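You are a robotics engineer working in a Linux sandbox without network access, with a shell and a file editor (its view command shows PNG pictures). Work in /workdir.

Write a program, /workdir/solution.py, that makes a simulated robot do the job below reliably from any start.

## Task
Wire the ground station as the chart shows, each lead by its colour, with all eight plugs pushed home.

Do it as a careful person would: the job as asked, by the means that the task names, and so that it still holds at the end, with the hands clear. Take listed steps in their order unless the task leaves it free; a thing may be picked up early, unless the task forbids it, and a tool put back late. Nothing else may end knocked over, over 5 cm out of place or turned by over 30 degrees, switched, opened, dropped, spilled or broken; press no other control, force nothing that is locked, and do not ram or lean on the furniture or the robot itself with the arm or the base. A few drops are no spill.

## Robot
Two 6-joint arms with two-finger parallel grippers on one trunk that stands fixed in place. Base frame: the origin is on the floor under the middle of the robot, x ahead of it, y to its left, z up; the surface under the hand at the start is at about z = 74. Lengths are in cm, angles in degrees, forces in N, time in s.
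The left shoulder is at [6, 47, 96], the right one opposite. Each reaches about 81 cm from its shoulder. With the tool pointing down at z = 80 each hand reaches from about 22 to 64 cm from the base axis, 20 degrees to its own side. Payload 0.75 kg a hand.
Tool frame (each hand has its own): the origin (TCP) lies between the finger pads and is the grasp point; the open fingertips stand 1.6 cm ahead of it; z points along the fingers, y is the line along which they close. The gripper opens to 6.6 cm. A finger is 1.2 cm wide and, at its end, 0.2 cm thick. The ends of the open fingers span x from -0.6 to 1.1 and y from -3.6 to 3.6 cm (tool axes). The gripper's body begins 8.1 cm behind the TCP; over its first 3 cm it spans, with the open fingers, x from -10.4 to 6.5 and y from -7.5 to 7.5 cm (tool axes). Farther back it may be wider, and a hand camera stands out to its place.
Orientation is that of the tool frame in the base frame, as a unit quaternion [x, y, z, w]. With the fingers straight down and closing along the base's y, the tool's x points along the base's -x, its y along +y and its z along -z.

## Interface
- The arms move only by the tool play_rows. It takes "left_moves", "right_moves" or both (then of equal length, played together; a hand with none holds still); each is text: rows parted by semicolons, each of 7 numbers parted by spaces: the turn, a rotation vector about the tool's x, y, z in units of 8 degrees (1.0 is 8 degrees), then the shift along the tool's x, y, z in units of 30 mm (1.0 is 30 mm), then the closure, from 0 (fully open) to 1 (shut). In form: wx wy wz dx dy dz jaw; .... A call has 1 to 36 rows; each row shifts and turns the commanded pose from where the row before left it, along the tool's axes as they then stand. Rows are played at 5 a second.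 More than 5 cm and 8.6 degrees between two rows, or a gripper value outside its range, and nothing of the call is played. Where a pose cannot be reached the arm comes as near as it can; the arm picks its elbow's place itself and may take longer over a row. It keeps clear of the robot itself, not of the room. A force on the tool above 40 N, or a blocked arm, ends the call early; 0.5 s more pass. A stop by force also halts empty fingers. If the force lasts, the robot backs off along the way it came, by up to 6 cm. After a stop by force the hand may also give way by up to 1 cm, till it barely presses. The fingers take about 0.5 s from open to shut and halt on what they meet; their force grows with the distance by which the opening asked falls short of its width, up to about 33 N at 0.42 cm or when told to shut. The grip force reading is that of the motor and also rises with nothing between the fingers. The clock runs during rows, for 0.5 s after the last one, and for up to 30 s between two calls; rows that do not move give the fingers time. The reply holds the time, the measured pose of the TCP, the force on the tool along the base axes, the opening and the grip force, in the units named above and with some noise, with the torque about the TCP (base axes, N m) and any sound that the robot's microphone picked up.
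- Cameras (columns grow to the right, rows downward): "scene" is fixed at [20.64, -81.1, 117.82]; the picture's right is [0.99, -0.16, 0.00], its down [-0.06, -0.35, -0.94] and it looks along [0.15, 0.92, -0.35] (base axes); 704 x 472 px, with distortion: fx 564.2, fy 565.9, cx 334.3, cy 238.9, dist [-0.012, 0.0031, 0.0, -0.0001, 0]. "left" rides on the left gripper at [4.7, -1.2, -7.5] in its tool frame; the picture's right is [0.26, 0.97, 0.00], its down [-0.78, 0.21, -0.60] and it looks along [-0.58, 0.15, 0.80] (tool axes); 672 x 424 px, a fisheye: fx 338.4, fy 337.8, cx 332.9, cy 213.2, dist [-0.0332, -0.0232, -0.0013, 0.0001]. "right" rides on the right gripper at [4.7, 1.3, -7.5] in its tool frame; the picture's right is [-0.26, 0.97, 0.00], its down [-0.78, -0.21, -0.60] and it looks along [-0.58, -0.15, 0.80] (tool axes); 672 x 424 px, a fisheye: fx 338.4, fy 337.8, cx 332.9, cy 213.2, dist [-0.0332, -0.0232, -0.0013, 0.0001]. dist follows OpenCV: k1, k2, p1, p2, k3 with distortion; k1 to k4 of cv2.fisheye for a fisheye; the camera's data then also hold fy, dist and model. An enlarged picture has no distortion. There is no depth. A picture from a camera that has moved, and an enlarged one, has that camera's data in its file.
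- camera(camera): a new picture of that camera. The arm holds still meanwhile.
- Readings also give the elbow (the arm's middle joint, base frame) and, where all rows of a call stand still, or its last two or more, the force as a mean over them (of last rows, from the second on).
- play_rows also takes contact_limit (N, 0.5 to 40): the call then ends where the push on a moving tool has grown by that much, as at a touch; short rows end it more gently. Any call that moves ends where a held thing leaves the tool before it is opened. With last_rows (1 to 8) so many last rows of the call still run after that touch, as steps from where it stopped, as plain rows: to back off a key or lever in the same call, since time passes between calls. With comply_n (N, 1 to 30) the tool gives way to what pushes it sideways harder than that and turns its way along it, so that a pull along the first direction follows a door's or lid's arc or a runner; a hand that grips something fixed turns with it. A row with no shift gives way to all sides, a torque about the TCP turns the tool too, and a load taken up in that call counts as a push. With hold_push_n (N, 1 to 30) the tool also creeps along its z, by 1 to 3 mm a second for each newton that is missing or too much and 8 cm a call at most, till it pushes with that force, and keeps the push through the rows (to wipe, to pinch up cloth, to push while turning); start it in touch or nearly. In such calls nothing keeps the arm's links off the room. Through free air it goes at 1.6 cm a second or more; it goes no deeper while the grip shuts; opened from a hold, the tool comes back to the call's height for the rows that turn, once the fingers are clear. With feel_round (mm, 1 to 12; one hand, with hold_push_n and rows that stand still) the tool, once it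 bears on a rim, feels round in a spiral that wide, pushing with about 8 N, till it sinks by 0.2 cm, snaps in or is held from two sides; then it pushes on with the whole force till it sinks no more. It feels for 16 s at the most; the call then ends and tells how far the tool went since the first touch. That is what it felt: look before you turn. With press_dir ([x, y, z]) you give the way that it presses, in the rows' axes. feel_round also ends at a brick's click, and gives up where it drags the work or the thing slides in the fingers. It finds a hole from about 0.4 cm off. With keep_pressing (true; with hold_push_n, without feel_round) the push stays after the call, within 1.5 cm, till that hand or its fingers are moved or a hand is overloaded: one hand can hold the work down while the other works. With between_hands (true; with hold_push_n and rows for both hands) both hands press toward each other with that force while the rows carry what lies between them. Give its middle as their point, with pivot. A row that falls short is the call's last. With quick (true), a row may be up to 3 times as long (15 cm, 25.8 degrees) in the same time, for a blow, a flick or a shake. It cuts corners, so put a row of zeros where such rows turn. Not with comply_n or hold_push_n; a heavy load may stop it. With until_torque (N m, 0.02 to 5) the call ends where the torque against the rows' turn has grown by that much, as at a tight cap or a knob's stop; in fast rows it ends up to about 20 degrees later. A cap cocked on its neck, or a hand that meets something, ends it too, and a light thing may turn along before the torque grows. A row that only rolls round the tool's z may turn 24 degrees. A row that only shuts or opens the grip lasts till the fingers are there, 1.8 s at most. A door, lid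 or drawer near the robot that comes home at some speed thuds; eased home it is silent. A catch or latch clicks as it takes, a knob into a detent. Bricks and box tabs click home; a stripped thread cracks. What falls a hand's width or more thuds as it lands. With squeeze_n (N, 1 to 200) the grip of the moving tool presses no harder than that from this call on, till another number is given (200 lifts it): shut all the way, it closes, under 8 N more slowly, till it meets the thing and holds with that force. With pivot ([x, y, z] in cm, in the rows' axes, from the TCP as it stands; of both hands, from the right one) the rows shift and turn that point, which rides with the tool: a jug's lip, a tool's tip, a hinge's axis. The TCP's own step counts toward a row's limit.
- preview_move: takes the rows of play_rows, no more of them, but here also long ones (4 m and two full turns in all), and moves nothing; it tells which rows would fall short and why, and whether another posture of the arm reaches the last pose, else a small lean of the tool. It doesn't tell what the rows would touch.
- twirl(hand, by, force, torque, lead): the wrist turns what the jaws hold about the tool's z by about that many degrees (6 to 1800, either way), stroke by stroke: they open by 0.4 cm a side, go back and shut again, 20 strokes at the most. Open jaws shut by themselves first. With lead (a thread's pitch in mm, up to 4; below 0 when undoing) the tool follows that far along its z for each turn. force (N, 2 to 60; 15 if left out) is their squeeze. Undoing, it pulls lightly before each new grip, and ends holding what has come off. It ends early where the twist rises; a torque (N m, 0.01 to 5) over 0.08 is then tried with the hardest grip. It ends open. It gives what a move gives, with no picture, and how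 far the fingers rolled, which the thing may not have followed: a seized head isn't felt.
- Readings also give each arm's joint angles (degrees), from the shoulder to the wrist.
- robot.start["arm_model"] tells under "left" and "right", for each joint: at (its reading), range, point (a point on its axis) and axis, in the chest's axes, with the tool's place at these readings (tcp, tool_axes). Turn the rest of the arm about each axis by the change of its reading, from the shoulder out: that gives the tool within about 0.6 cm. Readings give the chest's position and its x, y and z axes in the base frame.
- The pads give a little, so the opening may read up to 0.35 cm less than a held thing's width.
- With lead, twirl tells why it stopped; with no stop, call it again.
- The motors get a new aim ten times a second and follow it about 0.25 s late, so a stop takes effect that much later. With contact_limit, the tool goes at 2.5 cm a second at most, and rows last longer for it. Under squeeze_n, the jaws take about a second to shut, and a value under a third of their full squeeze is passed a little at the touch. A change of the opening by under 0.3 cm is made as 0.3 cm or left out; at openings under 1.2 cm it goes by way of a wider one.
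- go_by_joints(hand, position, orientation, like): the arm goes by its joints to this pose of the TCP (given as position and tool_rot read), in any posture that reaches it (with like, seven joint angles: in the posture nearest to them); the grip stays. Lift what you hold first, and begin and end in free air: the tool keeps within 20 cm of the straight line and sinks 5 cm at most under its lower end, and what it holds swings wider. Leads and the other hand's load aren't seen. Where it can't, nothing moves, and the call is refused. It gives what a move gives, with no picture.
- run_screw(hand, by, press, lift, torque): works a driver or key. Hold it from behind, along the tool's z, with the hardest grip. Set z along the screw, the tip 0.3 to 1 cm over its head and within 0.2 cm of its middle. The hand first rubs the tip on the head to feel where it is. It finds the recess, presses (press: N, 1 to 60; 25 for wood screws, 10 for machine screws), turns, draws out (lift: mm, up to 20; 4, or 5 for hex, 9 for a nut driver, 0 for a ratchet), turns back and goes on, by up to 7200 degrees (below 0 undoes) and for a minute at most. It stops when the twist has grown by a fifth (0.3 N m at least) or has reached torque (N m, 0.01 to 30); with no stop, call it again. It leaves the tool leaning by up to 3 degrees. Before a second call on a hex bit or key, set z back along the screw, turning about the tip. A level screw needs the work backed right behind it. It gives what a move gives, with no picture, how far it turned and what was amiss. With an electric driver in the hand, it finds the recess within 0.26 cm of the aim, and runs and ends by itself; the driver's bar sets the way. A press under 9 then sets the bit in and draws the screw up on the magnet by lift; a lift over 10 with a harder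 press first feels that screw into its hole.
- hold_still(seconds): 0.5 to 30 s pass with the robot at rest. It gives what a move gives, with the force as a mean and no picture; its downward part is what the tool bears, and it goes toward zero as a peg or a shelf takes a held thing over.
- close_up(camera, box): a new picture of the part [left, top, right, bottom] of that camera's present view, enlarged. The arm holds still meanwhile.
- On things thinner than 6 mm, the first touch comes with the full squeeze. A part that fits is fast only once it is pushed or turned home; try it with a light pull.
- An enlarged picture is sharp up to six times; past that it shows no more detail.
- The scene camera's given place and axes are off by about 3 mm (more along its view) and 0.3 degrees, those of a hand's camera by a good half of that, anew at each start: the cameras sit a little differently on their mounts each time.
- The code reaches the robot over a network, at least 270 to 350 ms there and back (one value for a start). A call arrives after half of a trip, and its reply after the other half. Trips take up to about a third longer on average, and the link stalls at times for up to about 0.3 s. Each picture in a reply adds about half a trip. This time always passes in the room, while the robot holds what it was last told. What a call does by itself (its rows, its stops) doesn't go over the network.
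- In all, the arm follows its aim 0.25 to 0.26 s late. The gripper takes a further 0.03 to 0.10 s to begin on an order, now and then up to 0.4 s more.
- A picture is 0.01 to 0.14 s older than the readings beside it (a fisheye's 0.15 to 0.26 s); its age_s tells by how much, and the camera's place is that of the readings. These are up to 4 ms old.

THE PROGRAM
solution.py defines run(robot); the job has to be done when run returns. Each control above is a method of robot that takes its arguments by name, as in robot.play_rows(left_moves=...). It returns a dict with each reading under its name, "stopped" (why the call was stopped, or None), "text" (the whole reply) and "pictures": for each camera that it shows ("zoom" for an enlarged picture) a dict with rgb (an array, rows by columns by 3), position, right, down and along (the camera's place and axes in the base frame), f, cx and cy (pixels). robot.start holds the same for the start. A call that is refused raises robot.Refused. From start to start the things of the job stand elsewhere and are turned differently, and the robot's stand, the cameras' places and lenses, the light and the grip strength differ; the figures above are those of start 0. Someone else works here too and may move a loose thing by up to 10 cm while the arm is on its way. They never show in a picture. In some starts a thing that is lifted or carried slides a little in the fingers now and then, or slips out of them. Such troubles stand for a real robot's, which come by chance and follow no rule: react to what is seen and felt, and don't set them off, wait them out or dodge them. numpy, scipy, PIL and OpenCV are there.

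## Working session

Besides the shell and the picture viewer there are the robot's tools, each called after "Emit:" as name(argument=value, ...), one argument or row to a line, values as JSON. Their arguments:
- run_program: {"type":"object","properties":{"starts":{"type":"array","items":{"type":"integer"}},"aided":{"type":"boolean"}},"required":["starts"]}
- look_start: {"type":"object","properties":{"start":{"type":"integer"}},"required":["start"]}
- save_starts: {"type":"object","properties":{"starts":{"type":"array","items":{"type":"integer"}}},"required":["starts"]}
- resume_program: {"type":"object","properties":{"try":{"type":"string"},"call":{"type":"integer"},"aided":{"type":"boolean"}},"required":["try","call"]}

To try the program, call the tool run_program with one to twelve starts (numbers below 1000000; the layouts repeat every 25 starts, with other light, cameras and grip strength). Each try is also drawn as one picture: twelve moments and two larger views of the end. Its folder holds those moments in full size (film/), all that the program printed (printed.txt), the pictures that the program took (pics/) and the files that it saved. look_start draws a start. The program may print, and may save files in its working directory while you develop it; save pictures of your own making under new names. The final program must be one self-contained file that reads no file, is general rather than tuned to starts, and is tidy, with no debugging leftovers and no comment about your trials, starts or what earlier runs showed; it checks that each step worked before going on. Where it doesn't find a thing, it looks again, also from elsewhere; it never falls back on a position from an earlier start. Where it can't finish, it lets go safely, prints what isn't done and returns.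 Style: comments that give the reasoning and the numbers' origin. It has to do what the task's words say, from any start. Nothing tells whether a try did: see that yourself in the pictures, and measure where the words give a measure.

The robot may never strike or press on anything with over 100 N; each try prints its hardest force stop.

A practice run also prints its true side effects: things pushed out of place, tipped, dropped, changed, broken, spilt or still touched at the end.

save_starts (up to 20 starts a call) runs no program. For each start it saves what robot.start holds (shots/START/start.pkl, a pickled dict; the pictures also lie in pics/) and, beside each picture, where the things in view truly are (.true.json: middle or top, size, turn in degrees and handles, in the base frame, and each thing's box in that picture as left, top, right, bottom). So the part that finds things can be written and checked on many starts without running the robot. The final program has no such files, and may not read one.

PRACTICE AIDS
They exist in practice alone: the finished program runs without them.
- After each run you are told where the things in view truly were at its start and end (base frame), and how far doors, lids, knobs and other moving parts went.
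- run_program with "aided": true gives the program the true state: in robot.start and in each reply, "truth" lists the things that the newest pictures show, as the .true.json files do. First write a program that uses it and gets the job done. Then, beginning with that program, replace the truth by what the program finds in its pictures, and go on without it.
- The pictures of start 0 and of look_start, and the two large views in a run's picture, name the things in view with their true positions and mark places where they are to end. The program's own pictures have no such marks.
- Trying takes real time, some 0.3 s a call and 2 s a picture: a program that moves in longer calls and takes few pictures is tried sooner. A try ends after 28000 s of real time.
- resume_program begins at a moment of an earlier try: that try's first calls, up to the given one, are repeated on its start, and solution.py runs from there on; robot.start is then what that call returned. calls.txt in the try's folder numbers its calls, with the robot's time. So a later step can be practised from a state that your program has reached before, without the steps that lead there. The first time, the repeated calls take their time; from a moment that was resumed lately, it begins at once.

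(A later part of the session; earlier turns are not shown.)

```bash
cd /workdir; ls dev; wc -l dev/part1.py dev/part2.py; cat dev/part1.py
```

```text
L.sh
__pycache__
build.py
carve.py
carve2.py
col.py
core.py
dbg.py
fake.py
fallback_v8.py
final.py
fing.pkl
kin.py
lg.sh
lib0.py
mock.py
ov.py
part1.py
part1_v2.py
part1_v3.py
part1_v4.py
part1_v5.py
part1_v6.py
part1_v7.py
part1_v8.py
part1_v9.py
part2.py
part2_v1.py
part2_v2.py
part2_v3.py
part2_v4.py
part2_v5.py
part2_v6.py
part2_v7.py
part2_v8.py
part2_v9.py
pick.py
plugposes.pkl
re_cords.py
re_roll.py
re_tau.py
sfm.py
sfm2.py
sfm3.py
stations.pkl
story.sh
t_aim.py
t_ba.py
t_bad.py
t_bad2.py
t_blk.py
t_blk2.py
t_cal.py
t_chk.py
t_cord.py
t_cover.py
t_det.py
t_find.py
t_fing.py
t_follow.py
t_gain.py
t_hand.py
t_info.py
t_joint.py
t_joint2.py
t_k.py
t_kal.py
t_lay.py
t_map.py
t_miss.py
t_or.py
t_over.py
t_plan.py
t_plug.py
t_plug2.py
t_rim.py
t_scene.py
t_show.py
t_snag.py
t_st2.py
t_st3.py
t_station.py
t_txt.py
tl.py
tools.py
tp.py
view.py
vis.py
wire.py
wrapper.py
  842 dev/part1.py
  914 dev/part2.py
 1756 total
"""Wire the ground station: four leads, eight plugs, each pushed home in the socket that the chart gives it.

A socket leaves a pin about 1 mm of play, while the arms' readings are off by millimetres and some degrees. So all
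aiming is by sight. A model of the station is fitted to the hand cameras' pictures to put the readings right, and
before each push one enlarged picture shows the held plug and its socket together.

The work is a loop: find the loose plugs, choose the step that buries none of them under a cord, carry it out and
check it. After a step that fails the hand is cleared, and the loop goes on from what is then seen. At the end every
plug is looked at from close by.

Lengths are in cm, angles in degrees, forces in N. A pose is a 4 x 4 matrix; a twist is a shift and a rotation vector.
Unless told otherwise both are in the station's frame: its origin is on the table under the middle of the sockets'
face, x runs into the sockets, y to the left and z up. A doubt is the covariance of a twist.
"""
from collections import Counter, namedtuple
from contextlib import suppress
from functools import cache
from itertools import combinations, product, starmap

import cv2
import numpy as np
from scipy.ndimage import gaussian_filter1d, maximum_filter
from scipy.spatial.transform import Rotation

# ---------------------------------------------------------------- the things
# What the chart behind the station shows.
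WIRING = {"black": ("POWER OUT A", "MONITOR DC IN"), "red": ("POWER OUT B", "RECEIVER DC IN"),
          "yellow": ("RECEIVER AV OUT", "RECORDER AV IN"), "white": ("MONITOR AV IN", "RECORDER AV OUT")}
COLOUR_OF = {socket: colour for colour, sockets in WIRING.items() for socket in sockets}
MATE = {socket: mate for sockets in WIRING.values() for socket, mate in (sockets, sockets[::-1])}

# The table's height in the base frame and the gripper's full opening, from the robot's description.
TABLE_Z, OPEN = 74.0, 6.6

# The station is four boxes on one board, with all sockets in one face. Its sizes are triangulated from pictures:
# each socket's y, their common height, the radius of the ring printed round each, and the extent of board and boxes.
SOCKETS = {"POWER OUT A": 21.7, "POWER OUT B": 16.87, "RECEIVER DC IN": 9.5, "RECEIVER AV OUT": 4.63,
           "MONITOR DC IN": -3.38, "MONITOR AV IN": -9.36, "RECORDER AV IN": -16.93, "RECORDER AV OUT": -21.7}
SOCKET_Z, RING = 4.41, 0.895
BOARD_X, BOARD_Y, BOARD_Z = (-0.4, 9.2), (-26.15, 26.85), 1.0
Box = namedtuple("Box", "colour right left top")
BOXES = [Box("blue", 14.04, 24.38, 8.0), Box("dark", 1.94, 12.18, 7.4),
         Box("dark", -12.65, 0.08, 7.5), Box("red", -24.2, -14.3, 7.4)]
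BOX_DEPTH = 8.0

# A plug, as measured in enlarged pictures: a square body (half its length, half its width, its edges' radius), a boot
# (its length and both radii) and a round pin. Then the cord's radius and length.
BODY_LONG, BODY_WIDE, BODY_ROUND = 1.3, 0.7, 0.22
BOOT, BOOT_WIDE, BOOT_NARROW = 1.01, 0.465, 0.30
Pin = namedtuple("Pin", "length radius")
PINS = {"black": Pin(1.0, 0.275), "red": Pin(1.0, 0.275), "yellow": Pin(1.4, 0.16), "white": Pin(1.4, 0.16)}
CORD, CORD_LENGTH = 0.21, 38.0

# The corners of a shut finger in the tool's frame, from its outline in the hand's camera; the first two are its tip.
FINGER = np.array([[0.95, 0, 1.65], [-0.2, 0, 1.65], [-3.4, 1.0, -4.7], [-1.8, 0.9, -6.9], [-5.1, 6.0, -7.1],
                   [2.2, 3.8, -4.7], [2.5, 3.0, -5.0], [-3.6, 1.6, -3.4], [0.6, 2.8, -9.0]])


# ---------------------------------------------------------------- geometry
def frame(turn=np.eye(3), shift=(0, 0, 0)):
    pose = np.eye(4)
    pose[:3, :3], pose[:3, 3] = turn, shift
    return pose


def turned(axes, degrees):
    return Rotation.from_euler(axes, degrees, degrees=True).as_matrix()


def rotation(degrees):
    return cv2.Rodrigues(np.radians(np.asarray(degrees, float)))[0]


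def place(pose, points):
    return np.asarray(points, float) @ pose[:3, :3].T + pose[:3, 3]


def inverse(pose):
    return frame(pose[:3, :3].T, -pose[:3, :3].T @ pose[:3, 3])


def shifted(pose, x=0.0, y=0.0, z=0.0):
    return frame(pose[:3, :3], pose[:3, 3] + [x, y, z])


def nudged(pose, twist, pivot=np.zeros(3)):
    """The pose moved by a twist in its own axes; the turn is about the pivot."""
    turn = rotation(twist[3:])
    return pose @ frame(turn, pivot - turn @ pivot + twist[:3])


def twisted(pose, twist):
    """The pose moved by a twist in the axes that it is given in."""
    return frame(rotation(twist[3:]) @ pose[:3, :3], pose[:3, 3] + twist[:3])


def twist_between(a, b):
    turn = Rotation.from_matrix(b[:3, :3] @ a[:3, :3].T).as_rotvec(degrees=True)
    return np.concatenate([b[:3, 3] - a[:3, 3], turn])


def turn_between(a, b):
    """The rotation vector that takes pose a's axes to pose b's, in a's axes."""
    return Rotation.from_matrix(a[:3, :3].T @ b[:3, :3]).as_rotvec(degrees=True)


def heading(pose):
    return np.degrees(np.arctan2(pose[1, 0], pose[0, 0]))


def apart(a, b):
    return np.linalg.norm(a[:3, 3] - b[:3, 3])


def spread(*deviations):
    """The doubt that has these standard deviations."""
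    return np.diag(np.square(deviations, dtype=float))


def surprise(step, doubt):
    """The squared length of a step in standard deviations; over six axes it is 6 on average."""
    return step @ np.linalg.solve(doubt, step)


def unit(v):
    return v / np.maximum(np.linalg.norm(v, axis=-1, keepdims=True), 1e-9)


def grid(*axes):
    return np.stack(np.meshgrid(*axes, indexing="ij"), -1).reshape(-1, len(axes)).astype(float)


def ramp(value, none, full):
    return np.clip((value - none) / (full - none), 0, 1)


def hull_of(points):
    """Indices of those points (camera frame) that make up their convex outline as the camera sees it."""
    return cv2.convexHull((points[:, :2] / points[:, 2:]).astype(np.float32), returnPoints=False)[:, 0]


def covered(points, body, margin=0.0):
    """Which points (camera frame) line up with a convex body, grown by a margin in radians."""
    corners = body[hull_of(body)]
    corners = corners[:, :2] / corners[:, 2:]
    sides = unit(np.roll(corners, -1, 0) - corners)
    inward = np.stack([-sides[:, 1], sides[:, 0]], 1)
    flat = points[..., :2] / np.maximum(points[..., 2:], 1e-3)
    return (flat @ inward.T - (corners * inward).sum(1)).min(-1) > -margin


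# ---------------------------------------------------------------- pictures
# Light and colour cast differ between cameras, so each picture is scaled till the green table has this colour.
TABLE_RGB = np.array([95.0, 150.0, 138.0])


def likeness(rgb, colour):
    """How much each balanced pixel looks like a colour, from 0 to 1. Ratios of channels hold up in shade; each
    ramp spans the gap between that colour's ratio and those of the other things on the table."""
    r, g, b = rgb[..., 0] + 1, rgb[..., 1] + 1, rgb[..., 2] + 1
    green, warm = (g - r) / (g + r), (g - b) / (g + b)
    if colour == "green":
        return ramp(green, 0.09, 0.15) * ramp(warm, -0.12, -0.06) * ramp(g, 45, 70)
    if colour == "red":
        return ramp(green, -0.2, -0.38) * ramp(r, 45, 75)
    if colour == "yellow":
        return ramp(warm, 0.25, 0.42) * ramp(green, -0.3, -0.2) * ramp(r, 50, 80)
    if colour == "white":
        return ramp(np.abs(green), 0.14, 0.07) * ramp(np.abs(warm), 0.15, 0.08) * ramp(g, 75, 110)
    if colour == "blue":
        return ramp((b - r) / (b + r), 0.3, 0.45) * ramp(warm, -0.1, -0.2)
    if colour == "wood":
        return ramp(warm, 0.05, 0.12) * ramp(warm, 0.45, 0.35) * ramp(green, 0.06, 0.0) * ramp(green, -0.25, -0.17)
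    dark = ramp(np.maximum(np.maximum(r, g), b), 125, 90) * ramp(green, -0.3, -0.15) * ramp(warm, -0.25, -0.15)
    if colour == "dark":
        return dark
    # Black is what is dark without being the table in shade.
    return dark * np.maximum(ramp(green, 0.19, 0.11), ramp(g, 65, 45))


def pose_of_camera(picture):
    axes = np.array([picture[axis] for axis in ("right", "down", "along")]).T
    return frame(Rotation.from_matrix(axes).as_matrix(), picture["position"])


class View:
    """One balanced picture, with the convex bodies that block its sight. All points are in the camera's frame."""

    def __init__(self, picture, blockers=(), gain=None):
        # In an enlarged picture the only green may be the table's dark reflection in a finger. The gain of the
        # last whole picture tells that from the table itself, and stands in where no table shows.
        darkest, self.gain = (70, np.ones(3)) if gain is None else (0.7 * TABLE_RGB[1] / gain[1], gain)
        some = picture["rgb"][::4, ::4].reshape(-1, 3).astype(float)
        table = some[(some[:, 1] > 1.3 * some[:, 0]) & (some[:, 1] > some[:, 2]) & (some[:, 1] > darkest)]
        if len(table) > 0.02 * len(some):
            self.gain = TABLE_RGB / np.median(table, 0)
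        self.rgb = cv2.GaussianBlur((picture["rgb"] * self.gain).astype(np.float32), (0, 0), 0.6)
        self.f = picture["f"]
        self.focal = np.array([self.f, picture.get("fy", self.f)])
        self.centre = np.array([picture["cx"], picture["cy"]])
        self.fisheye = picture["dist"] if picture.get("model") == "fisheye" else None
        # What reaches behind the lens is out of the picture; pressed forward, it leaves the outline in view as it is.
        self.blockers = [np.maximum(body, [-np.inf, -np.inf, 0.1]) for body in blockers if body[:, 2].max() > 1]

    def pixels(self, points):
        # The scene camera's distortion is left out: that camera gives only a first guess.
        if self.fisheye is None:
            flat = points[..., :2] / np.maximum(points[..., 2:], 1e-3)
        else:
            aside = np.maximum(np.linalg.norm(points[..., :2], axis=-1, keepdims=True), 1e-9)
            angle = np.minimum(np.arctan2(aside, points[..., 2:]), 1.3)
            flat = points[..., :2] / aside * angle * np.polyval([*self.fisheye[::-1], 1], angle ** 2)
        return flat * self.focal + self.centre

    def shows(self, points, margin=0.015):
        """Which points lie in the picture and, unless the margin is None, that far (radians) from all blockers."""
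        px = self.pixels(points)
        rows, columns = self.rgb.shape[:2]
        seen = (px > 2).all(-1) & (px < [columns - 3, rows - 3]).all(-1) & (points[..., 2] > 1)
        if self.fisheye is not None:
            seen &= np.linalg.norm(px - self.centre, axis=-1) < 0.48 * columns  # the corners are black
        if margin is not None:
            for body in self.blockers:
                seen &= ~covered(points, body, margin)
        return seen

    def sample(self, px, image=None):
        image = self.rgb if image is None else image
        flat = px.reshape(-1, 2).astype(np.float32)
        padded = np.resize(flat, (-(-len(flat) // 1024), 1024, 2))  # remap takes no more than 32767 in a row
        values = cv2.remap(image, padded, None, cv2.INTER_LINEAR, borderMode=cv2.BORDER_REPLICATE)
        return values.reshape(-1, *image.shape[2:])[:len(flat)].reshape(*px.shape[:-1], *image.shape[2:])


# ---------------------------------------------------------------- fitting outlines
# An edge's response turns colour profiles, taken across it from the inside out, into how much each place looks like it.
Edge = namedtuple("Edge", "points along outward response weight")
Fit = namedtuple("Fit", "pose step doubt shares")


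def slope(profile):
    return gaussian_filter1d(profile, 1.0, axis=1, order=1, mode="nearest")


def drop_in(*mix):
    """Response to an edge across which this mix of red, green and blue falls."""
    return lambda profile: -slope(profile @ unit(np.array(mix, float)))


def any_change(profile):
    return np.linalg.norm(slope(profile), axis=-1)


def light_line(profile):
    return -2 * gaussian_filter1d(profile.mean(-1), 1.5, axis=1, order=2, mode="nearest")


def leaving(colour):
    """Response to any change of colour that has the given colour on its inner side."""
    def response(profile):
        like = likeness(profile, colour)
        inner = np.pad(like, ((0, 0), (3, 0)), "edge")[:, :-3]
        outer = np.pad(like, ((0, 0), (0, 3)), "edge")[:, 3:]
        # A black plug may stand before a case that is nearly as dark.
        return any_change(profile) * inner * (1 - (0.5 if colour == "black" else 0.8) * outer)
    return response


def line(a, b, outward, response, weight=1.0, spacing=0.5):
    a, b = np.array(a, float), np.array(b, float)
    points = np.linspace(a, b, max(2, int(np.linalg.norm(b - a) / spacing)))
    return Edge(points, np.tile(unit(b - a), (len(points), 1)), np.tile(outward, (len(points), 1)), response, weight)


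def circle(centre, radius, response, weight=1.0, count=40):
    angle = np.arange(count) * 2 * np.pi / count
    outward = np.stack([0 * angle, np.cos(angle), np.sin(angle)], 1)
    return Edge(centre + radius * outward, np.cross([1, 0, 0], outward), outward, response, weight)


def find_edge(view, pose, edge, reach, margin):
    """Look across an edge, up to reach (cm) either way. Gives the model points in view, where the picture has
    each, the direction looked along, the pixels to a cm there and how clear the find is (0 to 1)."""
    points = place(pose, edge.points)
    seen = view.shows(points, margin)
    points, turn = points[seen], pose[:3, :3].T
    if not len(points):
        return None
    px = view.pixels(points)
    along = unit(view.pixels(points + 0.01 * edge.along[seen] @ turn) - px)
    outward = view.pixels(points + 0.01 * edge.outward[seen] @ turn) - px
    normal = along[:, ::-1] * [1, -1]
    normal *= np.sign((outward * normal).sum(1))[:, None]
    scale = view.f / np.linalg.norm(points, axis=1)
    # Twelve samples span the reach, two more feed the filters, and three profiles side by side calm the grain.
    stride, steps = np.maximum(reach * scale / 12, 0.6), np.arange(-14, 15)
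    across = px[:, None] + (stride[:, None] * steps)[..., None] * normal[:, None]
    side = (along * np.maximum(stride, 1)[:, None])[:, None]
< truncated lines 393-668 >
...5) * self.CELL
        radius = cv2.GaussianBlur(radius, (0, 0), 2) + np.linspace(0, 0.01, radius.size).reshape(radius.shape)
        peaks = np.argwhere((radius == maximum_filter(radius, 21)) & (radius > CORD + 0.15) & (radius < BODY_LONG))
        border = self.HALF + self.PLAY
        like = np.pad(np.where(self.seen, like, np.float32(0.3)), border, constant_values=0.3)
        finds = []
        for peak in peaks:
            patch = like[peak[0]:, peak[1]:][:2 * border + 1, :2 * border + 1]

            def best_of(yaws):
                return max((self.match(colour, patch, peak, yaw) for yaw in yaws), key=lambda find: find[0])

            score, pose = best_of(range(-180, 180, 15))
            if score > 0.4:
                finds.append(best_of(heading(pose) + np.arange(-9, 10, 3)))
        kept = []
        for score, pose in sorted(finds, key=lambda find: -find[0]):
            if all(apart(pose, other) > BODY_LONG for _, other in kept):
                kept.append((score, pose))
        return kept


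# ---------------------------------------------------------------- an arm
# spare: reach that is left; room: to the robot's stand; bend: of the wrist; bearing: of the wrist from the shoulder;
# roll: of the hand from that bearing, which the last joint has to provide.
Posture = namedtuple("Posture", "spare room bend bearing roll")


class Failed(Exception):
    """A step did not work; the hand may still hold a plug."""


def rows_between(a, b, closure, step):
    """Rows (units: 8 degrees, 3 cm) for a straight move, each no longer than step and turning at most 3 degrees
    for each cm of it. The longest step in use, 2.8, keeps a row under the limit of 8.6 degrees."""
    turn, shift = turn_between(a, b), a[:3, :3].T @ (b[:3, 3] - a[:3, 3])
    count = int(np.ceil(max(np.linalg.norm(shift) / step, np.linalg.norm(turn) / (3 * step), 1)))
    return [[*turn / count / 8, *rotation(turn * k / count).T @ shift / count / 3, closure] for k in range(count)]


def turning(axes, points, at):
    """As columns, the twist of the point at for a degree's turn about each axis through its point."""
    return np.hstack([np.radians(np.cross(axes, at - points)), axes]).T


class Arm:
    """One arm, moved in the station's frame. A Kalman filter learns the faults of its readings from what its camera
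    sees of the station; as most of them lie in the joints, what is learnt in one posture holds in the next."""
    # Of the seven joints that are read, the third is fixed.
    JOINTS = [0, 1, 3, 4, 5, 6]
    # By how many degrees friction makes the three big joints trail their aim, and the N m that bend each joint by
    # a degree: both are measured as the difference between command and reading.
    LAG = np.array([0.25, 0.7, 0.4])
    STIFFNESS = np.radians([80, 220, 240, 40, 85, 30])
    # From the arm's model: elbow to wrist, wrist to TCP, and shoulder to wrist with the elbow nearly straight.
    FOREARM, HAND, REACH = 30.3, 20.0, 59.3
    # Near the table the robot keeps the gripper's body this far ahead of its chest, clear of its own stand.
    STAND = 25.0
    # The faults: 2 degrees in each joint; the station's place, as well as the scene camera gives it; and the hand
    # camera's mount, from the robot's description. With posture and load they drift a little between pictures.
    FAULTS = spread(*[2] * 6, 0.6, 0.6, 0.3, 1, 1, 0.5, *[0.16] * 3, *[0.2] * 3)
    DRIFT = spread(*[0.05] * 6, *[0] * 6, *[0.015] * 3, *[0.04] * 3)

    def __init__(self, robot, side, station):
        self.robot, self.side, self.sign = robot, side, 1 if side == "left" else -1
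        self.base = inverse(station)
        self.model = {key: np.array(value) for key, value in robot.start["arm_model"][side].items()}
        self.chest = self.base @ frame(np.array(robot.start["chest axes"]).T, robot.start["chest position"])
        self.shoulder = place(self.chest, self.model["point"][1])
        self.sounds = Counter()
        self.take_readings(robot.start)
        self.mount = inverse(self.read) @ self.base @ pose_of_camera(robot.start["pictures"][side])
        self.lens = View(robot.start["pictures"][side], self.fingers(OPEN))
        self.gain = self.lens.gain
        self.command, self.lag, self.closure = self.read, np.zeros(3), 0.0
        self.faults, self.doubt, self.oriented = np.zeros(18), self.FAULTS, False
        # Where along the tool's y the camera has the middle between the pads; a held plug shows it.
        self.middle = 0.0

    def take_readings(self, reply):
        side = self.side
        turn = Rotation.from_quat(reply[f"{side}_tool_rot"]).as_matrix()
        self.read = self.base @ frame(turn, reply[f"{side}_position"])
        self.joints = np.array(reply[f"{side}_joint angles"], float)
        self.opening = reply[f"{side}_width"]
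        self.force = self.base[:3, :3] @ reply[f"{side}_ft_force"]
        # A plug snaps as it goes home and pops as it comes out.
        self.sounds.update(sound for sound in ("snap", "pop") if sound in (reply.get("heard") or ""))

    # ------------------------------------------------------------ where the hand is
    def forward(self, joints):
        """The tool's pose as it would be read at these joint angles, and its twist for a degree of each joint."""
        chain, axes, points = self.chest, [], []
        for k in self.JOINTS:
            axis, point = self.model["axis"][k], self.model["point"][k]
            axes.append(chain[:3, :3] @ axis)
            points.append(place(chain, point))
            chain = nudged(chain, [0, 0, 0, *unit(axis) * (joints[k] - self.model["at"][k])], point)
        tool = chain @ frame(self.model["tool_axes"].T, self.model["tcp"])
        return tool, turning(np.array(axes), np.array(points), tool[:3, 3])

    def solve(self, aim, joints):
        """The joint angles next to the given ones that bring the reading nearest to aim, by damped least squares.
        A degree counts as the 0.35 cm that it makes over the hand's length."""
        joints, weights = joints.copy(), np.array([1, 1, 1, 0.35, 0.35, 0.35])
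        for _ in range(40):
            tool, twists = self.forward(joints)
            miss, twists = weights * twist_between(tool, aim), weights[:, None] * twists
            if np.linalg.norm(miss) < 0.05:
                break
            change = twists.T @ np.linalg.solve(twists @ twists.T + 2e-4 * np.eye(6), miss)
            joints[self.JOINTS] += change * min(1, 20 / np.abs(change).max())
            joints = np.clip(joints, *self.model["range"].T)
        return joints

    def effects(self, joints):
        """As columns, the tool's twist for a unit of each fault."""
        tool, twists = self.forward(joints)
        axes, tcp = tool[:3, :3], tool[:3, 3]
        return np.hstack([twists, np.eye(6, 3), turning(np.eye(3), np.zeros(3), tcp),
                          np.eye(6, 3) @ axes, turning(axes.T, (tool @ self.mount)[:3, 3], tcp)])

    @property
    def error(self):
        return self.effects(self.joints) @ self.faults

    @property
    def pose(self):
        return twisted(self.read, self.error)

    @property
    def camera(self):
        return self.pose @ self.mount

    @property
    def pose_doubt(self):
        effects = self.effects(self.joints)
        return effects @ self.doubt @ effects.T

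    def learn(self, fit):
        """Take in a fit of the station, made with pose_doubt about the TCP. Its step is minus the hand's."""
        before = self.pose_doubt
        gain = self.doubt @ self.effects(self.joints).T @ np.linalg.inv(before)
        self.faults = self.faults - gain @ fit.step
        self.doubt = self.doubt - gain @ (before - fit.doubt) @ gain.T
        self.oriented = True

    def posture(self, pose):
        """How the arm would stand with its tool at this pose; upper arm and forearm are taken as equally long."""
        to_wrist = place(pose, [0, 0, -self.HAND]) - self.shoulder
        distance = np.linalg.norm(to_wrist)
        dip = np.arccos(min(1, distance / 2 / self.FOREARM)) - np.arcsin(to_wrist[2] / distance)
        below_forearm = np.array([*-np.sin(dip) * unit(to_wrist[:2]), -np.cos(dip)])
        bearing, hand = np.degrees(np.arctan2([to_wrist[1], -pose[0, 1]], [to_wrist[0], pose[1, 1]]))
        ahead = (place(pose, [0, 0, -8]) - self.chest[:3, 3]) @ self.chest[:3, 0]
        return Posture(self.REACH - distance, ahead - self.STAND if pose[2, 3] < 12 else np.inf,
                       np.degrees(np.arcsin(below_forearm @ pose[:3, 2])), bearing, (hand - bearing + 180) % 360 - 180)

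    # ------------------------------------------------------------ moving
    def ask(self, control, **arguments):
        try:
            return control(**arguments)
        except self.robot.Refused as refusal:
            self.command, self.lag = self.read, np.zeros(3)
            raise Failed(str(refusal)) from refusal

    def play(self, rows):
        for first in range(0, len(rows), 36):
            text = ";".join(" ".join(f"{value:.5f}" for value in row) for row in rows[first:first + 36])
            reply = self.ask(self.robot.play_rows, **{f"{self.side}_moves": text})
            self.take_readings(reply)
            if reply["stopped"]:
                self.command, self.lag = self.read, np.zeros(3)
                raise Failed(reply["stopped"])

    def still(self, count):
        return [[0, 0, 0, 0, 0, 0, self.closure]] * count

    def rows_to(self, command, step):
        rows, self.command = rows_between(self.command, command, self.closure, step), command
        return rows

    def lead(self, joints):
        """The twist by which the command lies ahead of the tool while the big joints trail by their lag."""
        return self.forward(joints)[1][:, :3] @ self.lag

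    def big_joints(self, joints, twist):
        """How far the three big joints turn for this twist of the tool."""
        return np.linalg.lstsq(self.forward(joints)[1], twist, rcond=None)[0][:3]

    def move(self, *goals, step=2.0, opening=None, free=True):
        """Take the tool through the goals; free tells that it touches nothing at the last one. Each big joint
        trails its command by its friction, so the command leads it by that much in the way it is to go."""
        if opening is not None:
            self.closure = 1 - opening / OPEN
        now, then = self.posture(self.read), self.posture(goals[0])
        swing = then.bearing + then.roll - now.bearing - now.roll
        if abs(swing) > 120:
            # The shortest turn might be the wrong way round for the last joint.
            midway = frame(turned("z", swing / 2) @ self.read[:3, :3], (self.read[:3, 3] + goals[0][:3, 3]) / 2)
            goals = (midway, *goals)
        rows, at, joints = [], self.read, self.joints
        for goal in goals:
            before, joints = joints, self.solve(twisted(goal, -self.error), joints)
            aim = twisted(goal, -self.effects(joints) @ self.faults)
            travel = self.big_joints(joints, twist_between(at, aim))
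            self.lag = np.where(np.abs(travel) > 0.08, self.LAG * np.sign(travel), self.lag)
            rows += self.rows_to(twisted(at, self.lead(before)), 2.0)
            rows += self.rows_to(twisted(aim, self.lead(joints)), step)
            at = aim
        self.play(rows + self.still(1))
        if free or apart(self.read, at) > 1.5:
            # The command can't be read back; where a joint has just run freely, it is known to lie one lag ahead.
            reckoned = self.big_joints(self.joints, twist_between(self.read, self.command))
            self.lag = np.where(np.abs(travel) > 0.25, self.lag, np.clip(reckoned, -self.LAG, self.LAG))
            self.command = twisted(self.read, self.lead(self.joints))

    def creep(self, twist):
        """A small step on, the way the joints already run: they then follow it one to one."""
        before = self.read
        self.play(self.rows_to(twisted(self.command, twist), 0.25) + self.still(1))
        if twist_between(before, self.read)[0] > twist[0] / 2:
            self.command = twisted(self.read, self.lead(self.joints))

    def press(self, goal, force, way=1):
        """Command the pose from which the soft joints, giving way to this force, come to rest at the goal as they
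        run forward (way 1) or backward (-1) along x. Aimed straight ahead, they would bend the plug aside."""
        tool, twists = self.forward(self.joints)
        self.lag = self.LAG * np.clip(self.big_joints(self.joints, [way, 0, 0, 0, 0, 0]) / 0.3, -1, 1)
        torques, aims = np.degrees(force @ twists[:3]) / 100, self.joints.copy()
        aims[self.JOINTS] += torques / self.STIFFNESS + [*self.lag, 0, 0, 0]
        command = twisted(twisted(goal, -self.error), twist_between(tool, self.forward(aims)[0]))
        self.play(self.rows_to(command, 0.5) + self.still(2))

    def set_opening(self, opening):
        # Five rows last a second: the fingers may begin half a second late and take as long to shut.
        self.closure = 1 - opening / OPEN
        self.play(self.still(5))

    def unwind(self):
        """Where the wrist has whirled over, take the arm back to the posture that it began in."""
        if abs(self.joints[4]) > 100:
            note("UNWIND")
            home = [list(self.robot.start[f"{self.side}_{key}"]) for key in ("position", "tool_rot", "joint angles")]
            with suppress(self.robot.Refused):
                reply = self.robot.go_by_joints(hand=self.side, position=home[0], orientation=home[1], like=home[2])
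                self.take_readings(reply)
                self.command, self.lag = self.read, np.zeros(3)

    # ------------------------------------------------------------ looking
    def fingers(self, opening):
        """Both fingers as convex bodies in the camera's frame."""
        return [place(inverse(self.mount), (FINGER + [0, opening / 2, 0]) * [1, side, 1]) for side in (1, -1)]

    def look(self, blockers=(), close_on=None):
        """A view from the hand's camera; with close_on (points in the station's frame), enlarged round them."""
        self.doubt = self.doubt + self.DRIFT
        to_camera = inverse(self.camera)
        blockers = self.fingers(self.opening) + [place(to_camera, body) for body in blockers]
        if close_on is None:
            view = View(self.ask(self.robot.camera, camera=self.side)["pictures"][self.side], blockers)
            self.gain = view.gain
            return view
        px, size = self.lens.pixels(place(to_camera, close_on)), np.array(self.lens.rgb.shape[1::-1])
        # A box of 112 pixels is the sixfold enlargement, beyond which no more detail comes.
        half = np.clip(np.ptp(px, axis=0).max() / 2 + 15, 56, 150)
        middle = np.clip((px.min(0) + px.max(0)) / 2, half, size - half)
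        box = [int(value) for value in (*(middle - half), *(middle + half))]
        return View(self.ask(self.robot.close_up, camera=self.side, box=box)["pictures"]["zoom"], blockers, self.gain)
```

```bash
cd /workdir; sed -n 272,560p dev/part1.py
```

```text
    return Edge(points, np.tile(unit(b - a), (len(points), 1)), np.tile(outward, (len(points), 1)), response, weight)


def circle(centre, radius, response, weight=1.0, count=40):
    angle = np.arange(count) * 2 * np.pi / count
    outward = np.stack([0 * angle, np.cos(angle), np.sin(angle)], 1)
    return Edge(centre + radius * outward, np.cross([1, 0, 0], outward), outward, response, weight)


def find_edge(view, pose, edge, reach, margin):
    """Look across an edge, up to reach (cm) either way. Gives the model points in view, where the picture has
    each, the direction looked along, the pixels to a cm there and how clear the find is (0 to 1)."""
    points = place(pose, edge.points)
    seen = view.shows(points, margin)
    points, turn = points[seen], pose[:3, :3].T
    if not len(points):
        return None
    px = view.pixels(points)
    along = unit(view.pixels(points + 0.01 * edge.along[seen] @ turn) - px)
    outward = view.pixels(points + 0.01 * edge.outward[seen] @ turn) - px
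    normal = along[:, ::-1] * [1, -1]
    normal *= np.sign((outward * normal).sum(1))[:, None]
    scale = view.f / np.linalg.norm(points, axis=1)
    # Twelve samples span the reach, two more feed the filters, and three profiles side by side calm the grain.
    stride, steps = np.maximum(reach * scale / 12, 0.6), np.arange(-14, 15)
    across = px[:, None] + (stride[:, None] * steps)[..., None] * normal[:, None]
    side = (along * np.maximum(stride, 1)[:, None])[:, None]
    response = edge.response(sum(view.sample(across + k * side) for k in (-1, 0, 1)) / 3)
    # Of two like edges the nearer one is meant. A parabola through its peak places it between the samples.
    nearness = np.exp(-0.5 * (steps * (stride / (reach * scale))[:, None]) ** 2)
    best = (response * nearness)[:, 2:-2].argmax(1) + 2
    rows = np.arange(len(best))
    best = best + np.stack([response[rows, best + k] for k in (-1, 0, 1)]).argmax(0) - 1
    before, peak, after = (response[rows, best + k] for k in (-1, 0, 1))
    between = np.clip(0.5 * (before - after) / np.minimum(before - 2 * peak + after, -1e-6), -1, 1)
    found = px + normal * ((steps[best] + between) * stride)[:, None]
    # Grain alone gives slopes of about one grey level a sample.
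    return edge.points[seen], found, normal, scale, ramp(peak, 1.5, 5.0)


def fit_outline(view, prior, outline, doubt, reaches, pivot=np.zeros(3), start=None, margin=0.015):
    """Move a model (pose: model to camera) till its outline lies on the picture's edges, looking ever less far.
    outline(pose) gives named edges; doubt is that of the twist about the pivot by which the prior is off. The
    fit's shares tell for each edge how many of its points found their match, and how many are in view."""
    step = np.zeros(6) if start is None else np.array(start, float)
    stiffness = np.linalg.inv(doubt)
    for reach in reaches:
        pose = nudged(prior, step, pivot)
        edges = outline(pose)
        finds = {name: find for name, edge in edges.items() if (find := find_edge(view, pose, edge, reach, margin))}
        if not finds:
            return Fit(prior, np.zeros(6), doubt, {})
        points, found, normal, scale, clear = (np.concatenate(part) for part in zip(*finds.values()))
        counts = {name: len(find[0]) for name, find in finds.items()}
        names = np.repeat(list(counts), list(counts.values()))
        # The points of one edge err together, so all of them count as four measurements at most.
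        weight = clear * [4 * edges[name].weight / max(counts[name], 20) for name in names]
        noise = np.maximum(reach * scale / 5, 0.6)

        def misfit(trial):
            return ((view.pixels(place(nudged(prior, trial, pivot), points)) - found) * normal).sum(1) / noise

        # Gauss-Newton steps that listen ever less to points far off, such as those caught on a cord or on lettering.
        for softness in (4.0, 2.0, 1.0, 1.0):
            miss = misfit(step)
            jacobian = np.stack([(misfit(step + 0.01 * axis) - miss) / 0.01 for axis in np.eye(6)], 1)
            trust = (weight / (1 + (miss / softness) ** 2) ** 2)[:, None] * jacobian
            step = step - np.linalg.solve(trust.T @ jacobian + stiffness, trust.T @ miss + stiffness @ step)
    good = (np.abs(misfit(step)) < 2) & (clear > 0.3)
    shares = {name: (int(good[names == name].sum()), count) for name, count in counts.items()}
    fit_outline.last = (found, good, clear, view.pixels(place(nudged(prior, step, pivot), points)), names, step)
    return Fit(nudged(prior, step, pivot), step, np.linalg.inv(trust.T @ jacobian + stiffness), shares)


def matched(fit, *prefixes):
    """How many points of the edges whose names begin so were matched, and which share of those in view that is."""
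    counts = [count for name, count in fit.shares.items() if name.startswith(prefixes or "")]
    good, seen = np.sum(counts + [(0, 0)], 0)
    return good, good / max(seen, 1)


# ---------------------------------------------------------------- seeing the station
def socket_centre(name):
    return np.array([0.0, SOCKETS[name], SOCKET_Z])


def socket_outline(name, enlarged):
    """A socket's printed ring and, for an enlarged picture, the light rim of its hole, which stands out a little.
    The rims' radii are measured in enlarged pictures."""
    centre = socket_centre(name)
    rim = centre - [0.035, 0, 0]
    if "AV" in name:
        edges = {"ring": circle(centre, RING, drop_in(0.3, 1, -1), 2.0)}
        small = {"rim": circle(rim, 0.298, drop_in(-0.5, -0.3, 1), count=24),
                 "hole": circle(rim, 0.225, drop_in(-1, -1, 0), count=24)}
    else:
        # The receiver's black ring hardly shows on its black case.
        edges = {} if "RECEIVER" in name else {"ring": circle(centre, RING, drop_in(0, -0.5, -1), 2.0)}
        small = {"rim": circle(rim, 0.358, light_line, 2.0)}
    return {f"{part} {name}": edge for part, edge in {**edges, **(small if enlarged else {})}.items()}


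def station_outline():
    """The edges that show in a whole picture: the board against the table, the boxes' feet and the rings."""
    front, (right, left) = BOARD_X[0], BOARD_Y
    wood = drop_in(1, -0.5, -0.5)
    edges = {"board front": line([front, right, 0], [front, left, 0], [-1, 0, -1], wood),
             "board left": line([0, left, BOARD_Z], [4, left, BOARD_Z], [0, 1, 0], wood, 0.5),
             "board right": line([0, right, BOARD_Z], [4, right, BOARD_Z], [0, -1, 0], wood, 0.5)}
    for index, box in enumerate(BOXES):
        # The boxes are rounded, which sets their feet back by 2 mm.
        ends = [0.21, box.right + 0.5, BOARD_Z], [0.21, box.left - 0.5, BOARD_Z]
        edges[f"box {index}"] = line(*ends, [-1, 0, -1], drop_in(0, -1, 0), 0.5)
    for name in SOCKETS:
        edges.update(socket_outline(name, False))
    return edges


def station_patches():
    """Points well inside the station's coloured parts and on the table round it, as (colour, points)."""
    patches, (right, left) = [], BOARD_Y
    for box in BOXES:
        across = np.linspace(box.right + 0.5, box.left - 0.5, 4)
        face, top = grid([0], across, [BOARD_Z + 0.5, box.top - 0.3]), grid([0.6, BOX_DEPTH - 0.6], across, [box.top])
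        patches.append((box.colour, np.vstack([face, top])))
    along = np.linspace(right + 0.5, left - 0.5, 14)
    wood = grid([BOARD_X[0]], along, [BOARD_Z]), grid([0, 2], [right + 0.8, left - 0.8], [BOARD_Z])
    table = grid([BOARD_X[0] - 0.7], along, [0]), grid([0, 2], [right - 1, left + 1], [0])
    rings = grid([0], [y + aside for name, y in SOCKETS.items() if "AV" in name for aside in (-0.5, 0.5)], [SOCKET_Z])
    return patches + [("wood", np.vstack(wood)), ("green", np.vstack(table)), ("yellow", rings)]


def station_scorer(view, blur):
    """A function that tells, for poses of the station in the camera's frame, how well the colours agree."""
    patches = station_patches()
    maps = {colour: cv2.GaussianBlur(likeness(view.rgb, colour).astype(np.float32), (0, 0), blur)
            for colour, _ in patches}

    def score(poses):
        total = 0
        for colour, points in patches:
            seen = np.einsum("hij,nj->hni", poses[:, :3, :3], points) + poses[:, None, :3, 3]
            # A hidden point counts for more than a wrong colour and for less than a right one.
            total = total + np.where(view.shows(seen), view.sample(view.pixels(seen), maps[colour]), 0.3).mean(1)
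        return total / len(patches)
    return score


def climb(score, prior, doubt, pivot):
    """The twist from the prior that scores best, by drawing ever closer round the best tenth of the draws."""
    random, root = np.random.default_rng(0), np.linalg.cholesky(doubt)
    middle, width = np.zeros(6), np.ones(6)
    for _ in range(8):
        draws = middle + width * random.normal(size=(120, 6))
        scores = score(np.array([nudged(prior, root @ draw, pivot) for draw in draws])) - 0.004 * (draws ** 2).sum(1)
        best = draws[np.argsort(-scores)[:12]]
        middle, width = best.mean(0), 0.4 * width + 0.6 * best.std(0)
    return root @ middle


def search_station(view, camera):
    """The station's rough pose in the base frame, from its colours; all places within the arms' reach are tried."""
    places = grid(np.arange(40, 68, 1.5), np.arange(-30, 30, 1.5), np.arange(-30, 31, 5))
    poses = np.array([frame(turned("z", yaw), [x, y, TABLE_Z]) for x, y, yaw in places])
    return poses[station_scorer(view, 5)(inverse(camera) @ poses).argmax()]


def fit_station(view, prior, doubt, pivot):
    """The station's pose in the camera's frame: the best of ever wider searches."""
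    def searches():
        yield None, (0.4, 0.25)
        yield None, (1.2, 0.9, 0.7, 0.5, 0.3)
        yield climb(station_scorer(view, 2.5), prior, doubt, pivot), (0.7, 0.5, 0.3)
        # The long edges tell nothing of a shift along the board, and a ring is found only from within its radius.
        for aside in (-1.0, 1.0, -2.0, 2.0):
            yield aside * doubt[1] / doubt[1, 1], (0.7, 0.5, 0.3)

    edges, fits = station_outline(), []
    for start, reaches in searches():
        fits.append(fit_outline(view, prior, lambda _: edges, doubt, (*reaches, 0.2, 0.15), pivot, start))
        best = max(fits, key=lambda fit: matched(fit)[0] - surprise(fit.step, doubt) / 2)
        # From a vague prior even a good match may be a wrong one.
        if matched(best)[1] > 0.85 and (np.trace(doubt) < 1.5 or len(fits) >= 3):
            break
    return best


# ---------------------------------------------------------------- seeing plugs
def disc(x, radius):
    angle = np.radians(np.arange(0, 360, 15))
    return np.stack([np.full_like(angle, x), radius * np.cos(angle), radius * np.sin(angle)], 1)


@cache
def plug_parts(colour):
    """Body, boot, pin and the cord's beginning as convex clouds; x runs toward the pin from the body's middle."""
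    ball = np.vstack([disc(np.sin(a), np.cos(a)) for a in np.radians(np.arange(-90, 91, 15))])
    corners = grid(*[[BODY_ROUND - half, half - BODY_ROUND] for half in (BODY_LONG, BODY_WIDE, BODY_WIDE)])
    tip, radius, tail = BODY_LONG + PINS[colour].length, PINS[colour].radius, -BODY_LONG - BOOT
    return {"body": (corners[:, None] + BODY_ROUND * ball).reshape(-1, 3),
            "boot": np.vstack([disc(-BODY_LONG, BOOT_WIDE), disc(tail, BOOT_NARROW)]),
            "pin": np.vstack([disc(BODY_LONG, radius), disc(tip - 0.12, radius), disc(tip, radius - 0.08)]),
            "cord": np.vstack([disc(tail, CORD), disc(tail - 1.2, CORD + 0.05)])}


def plug_cloud(colour, pose):
    return [place(pose, cloud[::3]) for cloud in plug_parts(colour).values()]


def plug_outline(colour):
    """A function that gives a plug's silhouette at a pose. The shiny pin is the least to be trusted."""
    parts = plug_parts(colour)
    looks = {"body": (leaving(colour), 4.0), "boot": (leaving(colour), 1.0), "pin": (any_change, 0.5)}

    def outline(pose):
        seen = {name: place(pose, cloud) for name, cloud in parts.items()}
        edges = {}
        for name, look in looks.items():
            corners = parts[name][hull_of(seen[name])]
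            sides = np.roll(corners, -1, 0) - corners
            marks = np.concatenate([[0], np.cumsum(np.linalg.norm(sides, axis=1))])
            at = np.arange(0, marks[-1], 0.08)
            side = np.searchsorted(marks, at, "right") - 1
            along = unit(sides[side])
            points = corners[side] + along * (at - marks[side])[:, None]
            bare = ~np.any([covered(place(pose, points), seen[other], 0.004) for other in parts if other != name], 0)
            if bare.any():
                edges[name] = Edge(points[bare], along[bare], points[bare] - corners.mean(0), *look)
        return edges
    return outline


def fit_plug(view, colour, prior, doubt, starts=np.zeros((1, 6)), reaches=(0.3, 0.2, 0.15, 0.1, 0.07, 0.05, 0.04)):
    """The best of the fits from several beginnings, and which share of body and boot it matches. Half is a fair
    share: the fingers and their shade take up some of the outline."""
    outline = plug_outline(colour)
    fits = [fit_outline(view, prior, outline, doubt, reaches, start=start, margin=None) for start in starts]
    fit = max(fits, key=lambda fit: matched(fit)[0] - 2 * surprise(fit.step, doubt))
    SHOW(view, fit)
    note("plug", list(fit.shares.values()), fit.step)
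    return fit, matched(fit, "body", "boot")[1]


def lying(x, y, yaw):
    return frame(turned("z", yaw), [x, y, BODY_WIDE])


def on_board(points, margin):
    return (points[..., 0] > BOARD_X[0] - margin) & (np.abs(points[..., 1]) < BOARD_Y[1])


class TableMap:
    """A picture laid flat onto the plane through the axes of lying plugs."""
    # The table before the station, as far as the hands reach, in cells of 1 mm.
    LOW, HIGH, CELL = np.array([-30.0, -44.0]), np.array([4.0, 44.0]), 0.1
    # In cells: half the size of a plug's stencil, and how far it is slid about.
    HALF, PLAY = 45, 10

    def __init__(self, view, camera):
        self.eye = camera[:3, 3]
        xs, ys = (np.arange(low, high, self.CELL) for low, high in zip(self.LOW, self.HIGH))
        points = grid(xs, ys, [BODY_WIDE]).reshape(len(xs), len(ys), 3)
        local = place(inverse(camera), points)
        self.rgb = view.sample(view.pixels(local))
        # The board's shaded front would pass for a black cord, and at a flat angle a cord would pass for a plug.
        self.seen = view.shows(local) & ~on_board(points, 0.6) & (np.linalg.norm(local, axis=-1) < 2.2 * self.eye[2])

    def cells(self, points):
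        """Row and column at which the map has these points."""
        stretch = (self.eye[2] - BODY_WIDE) / (self.eye[2] - points[..., 2:])
        return (self.eye[:2] + (points[..., :2] - self.eye[:2]) * stretch - self.LOW) / self.CELL

    def stencil(self, colour, pose, middle):
        """Weights that sum to 1 over the plug and to -0.5 over each of three zones round it, which must lack its
        colour: beside the body, ahead of it and beside the boot. The last two tell a plug from a line of tape."""
        zones = {"beside": grid([-1.3, 1.3], [-1.3, 1.3], [-0.7, 0.7]),
                 "ahead": grid([1.3, 2.6], [-0.7, 0.7], [-0.7, 0.7]),
                 "behind": grid([-3.5, -1.3], [-0.8, 0.8], [-0.3, 0.3])}
        masks = {}
        for name, cloud in {**{name: cloud[::5] for name, cloud in plug_parts(colour).items()}, **zones}.items():
            masks[name] = np.zeros((2 * self.HALF + 1,) * 2, np.uint8)
            hull = cv2.convexHull((self.cells(place(pose, cloud)) - middle + self.HALF)[:, ::-1].astype(np.float32))
            cv2.fillConvexPoly(masks[name], np.round(hull * 16).astype(np.int32), 1, shift=4)
        plug = masks["body"] | masks["boot"] | masks["cord"]
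        # Boot and cord count double, since they tell which way the plug points.
        inside = cv2.erode(plug, None) * (2.0 - masks["body"])
        bare = cv2.dilate(plug | masks["pin"], None) == 0
        outside = [bare & (masks[name] > 0) for name in zones]
        return (inside / inside.sum() - sum(0.5 * zone / max(zone.sum(), 1) for zone in outside)).astype(np.float32)
```

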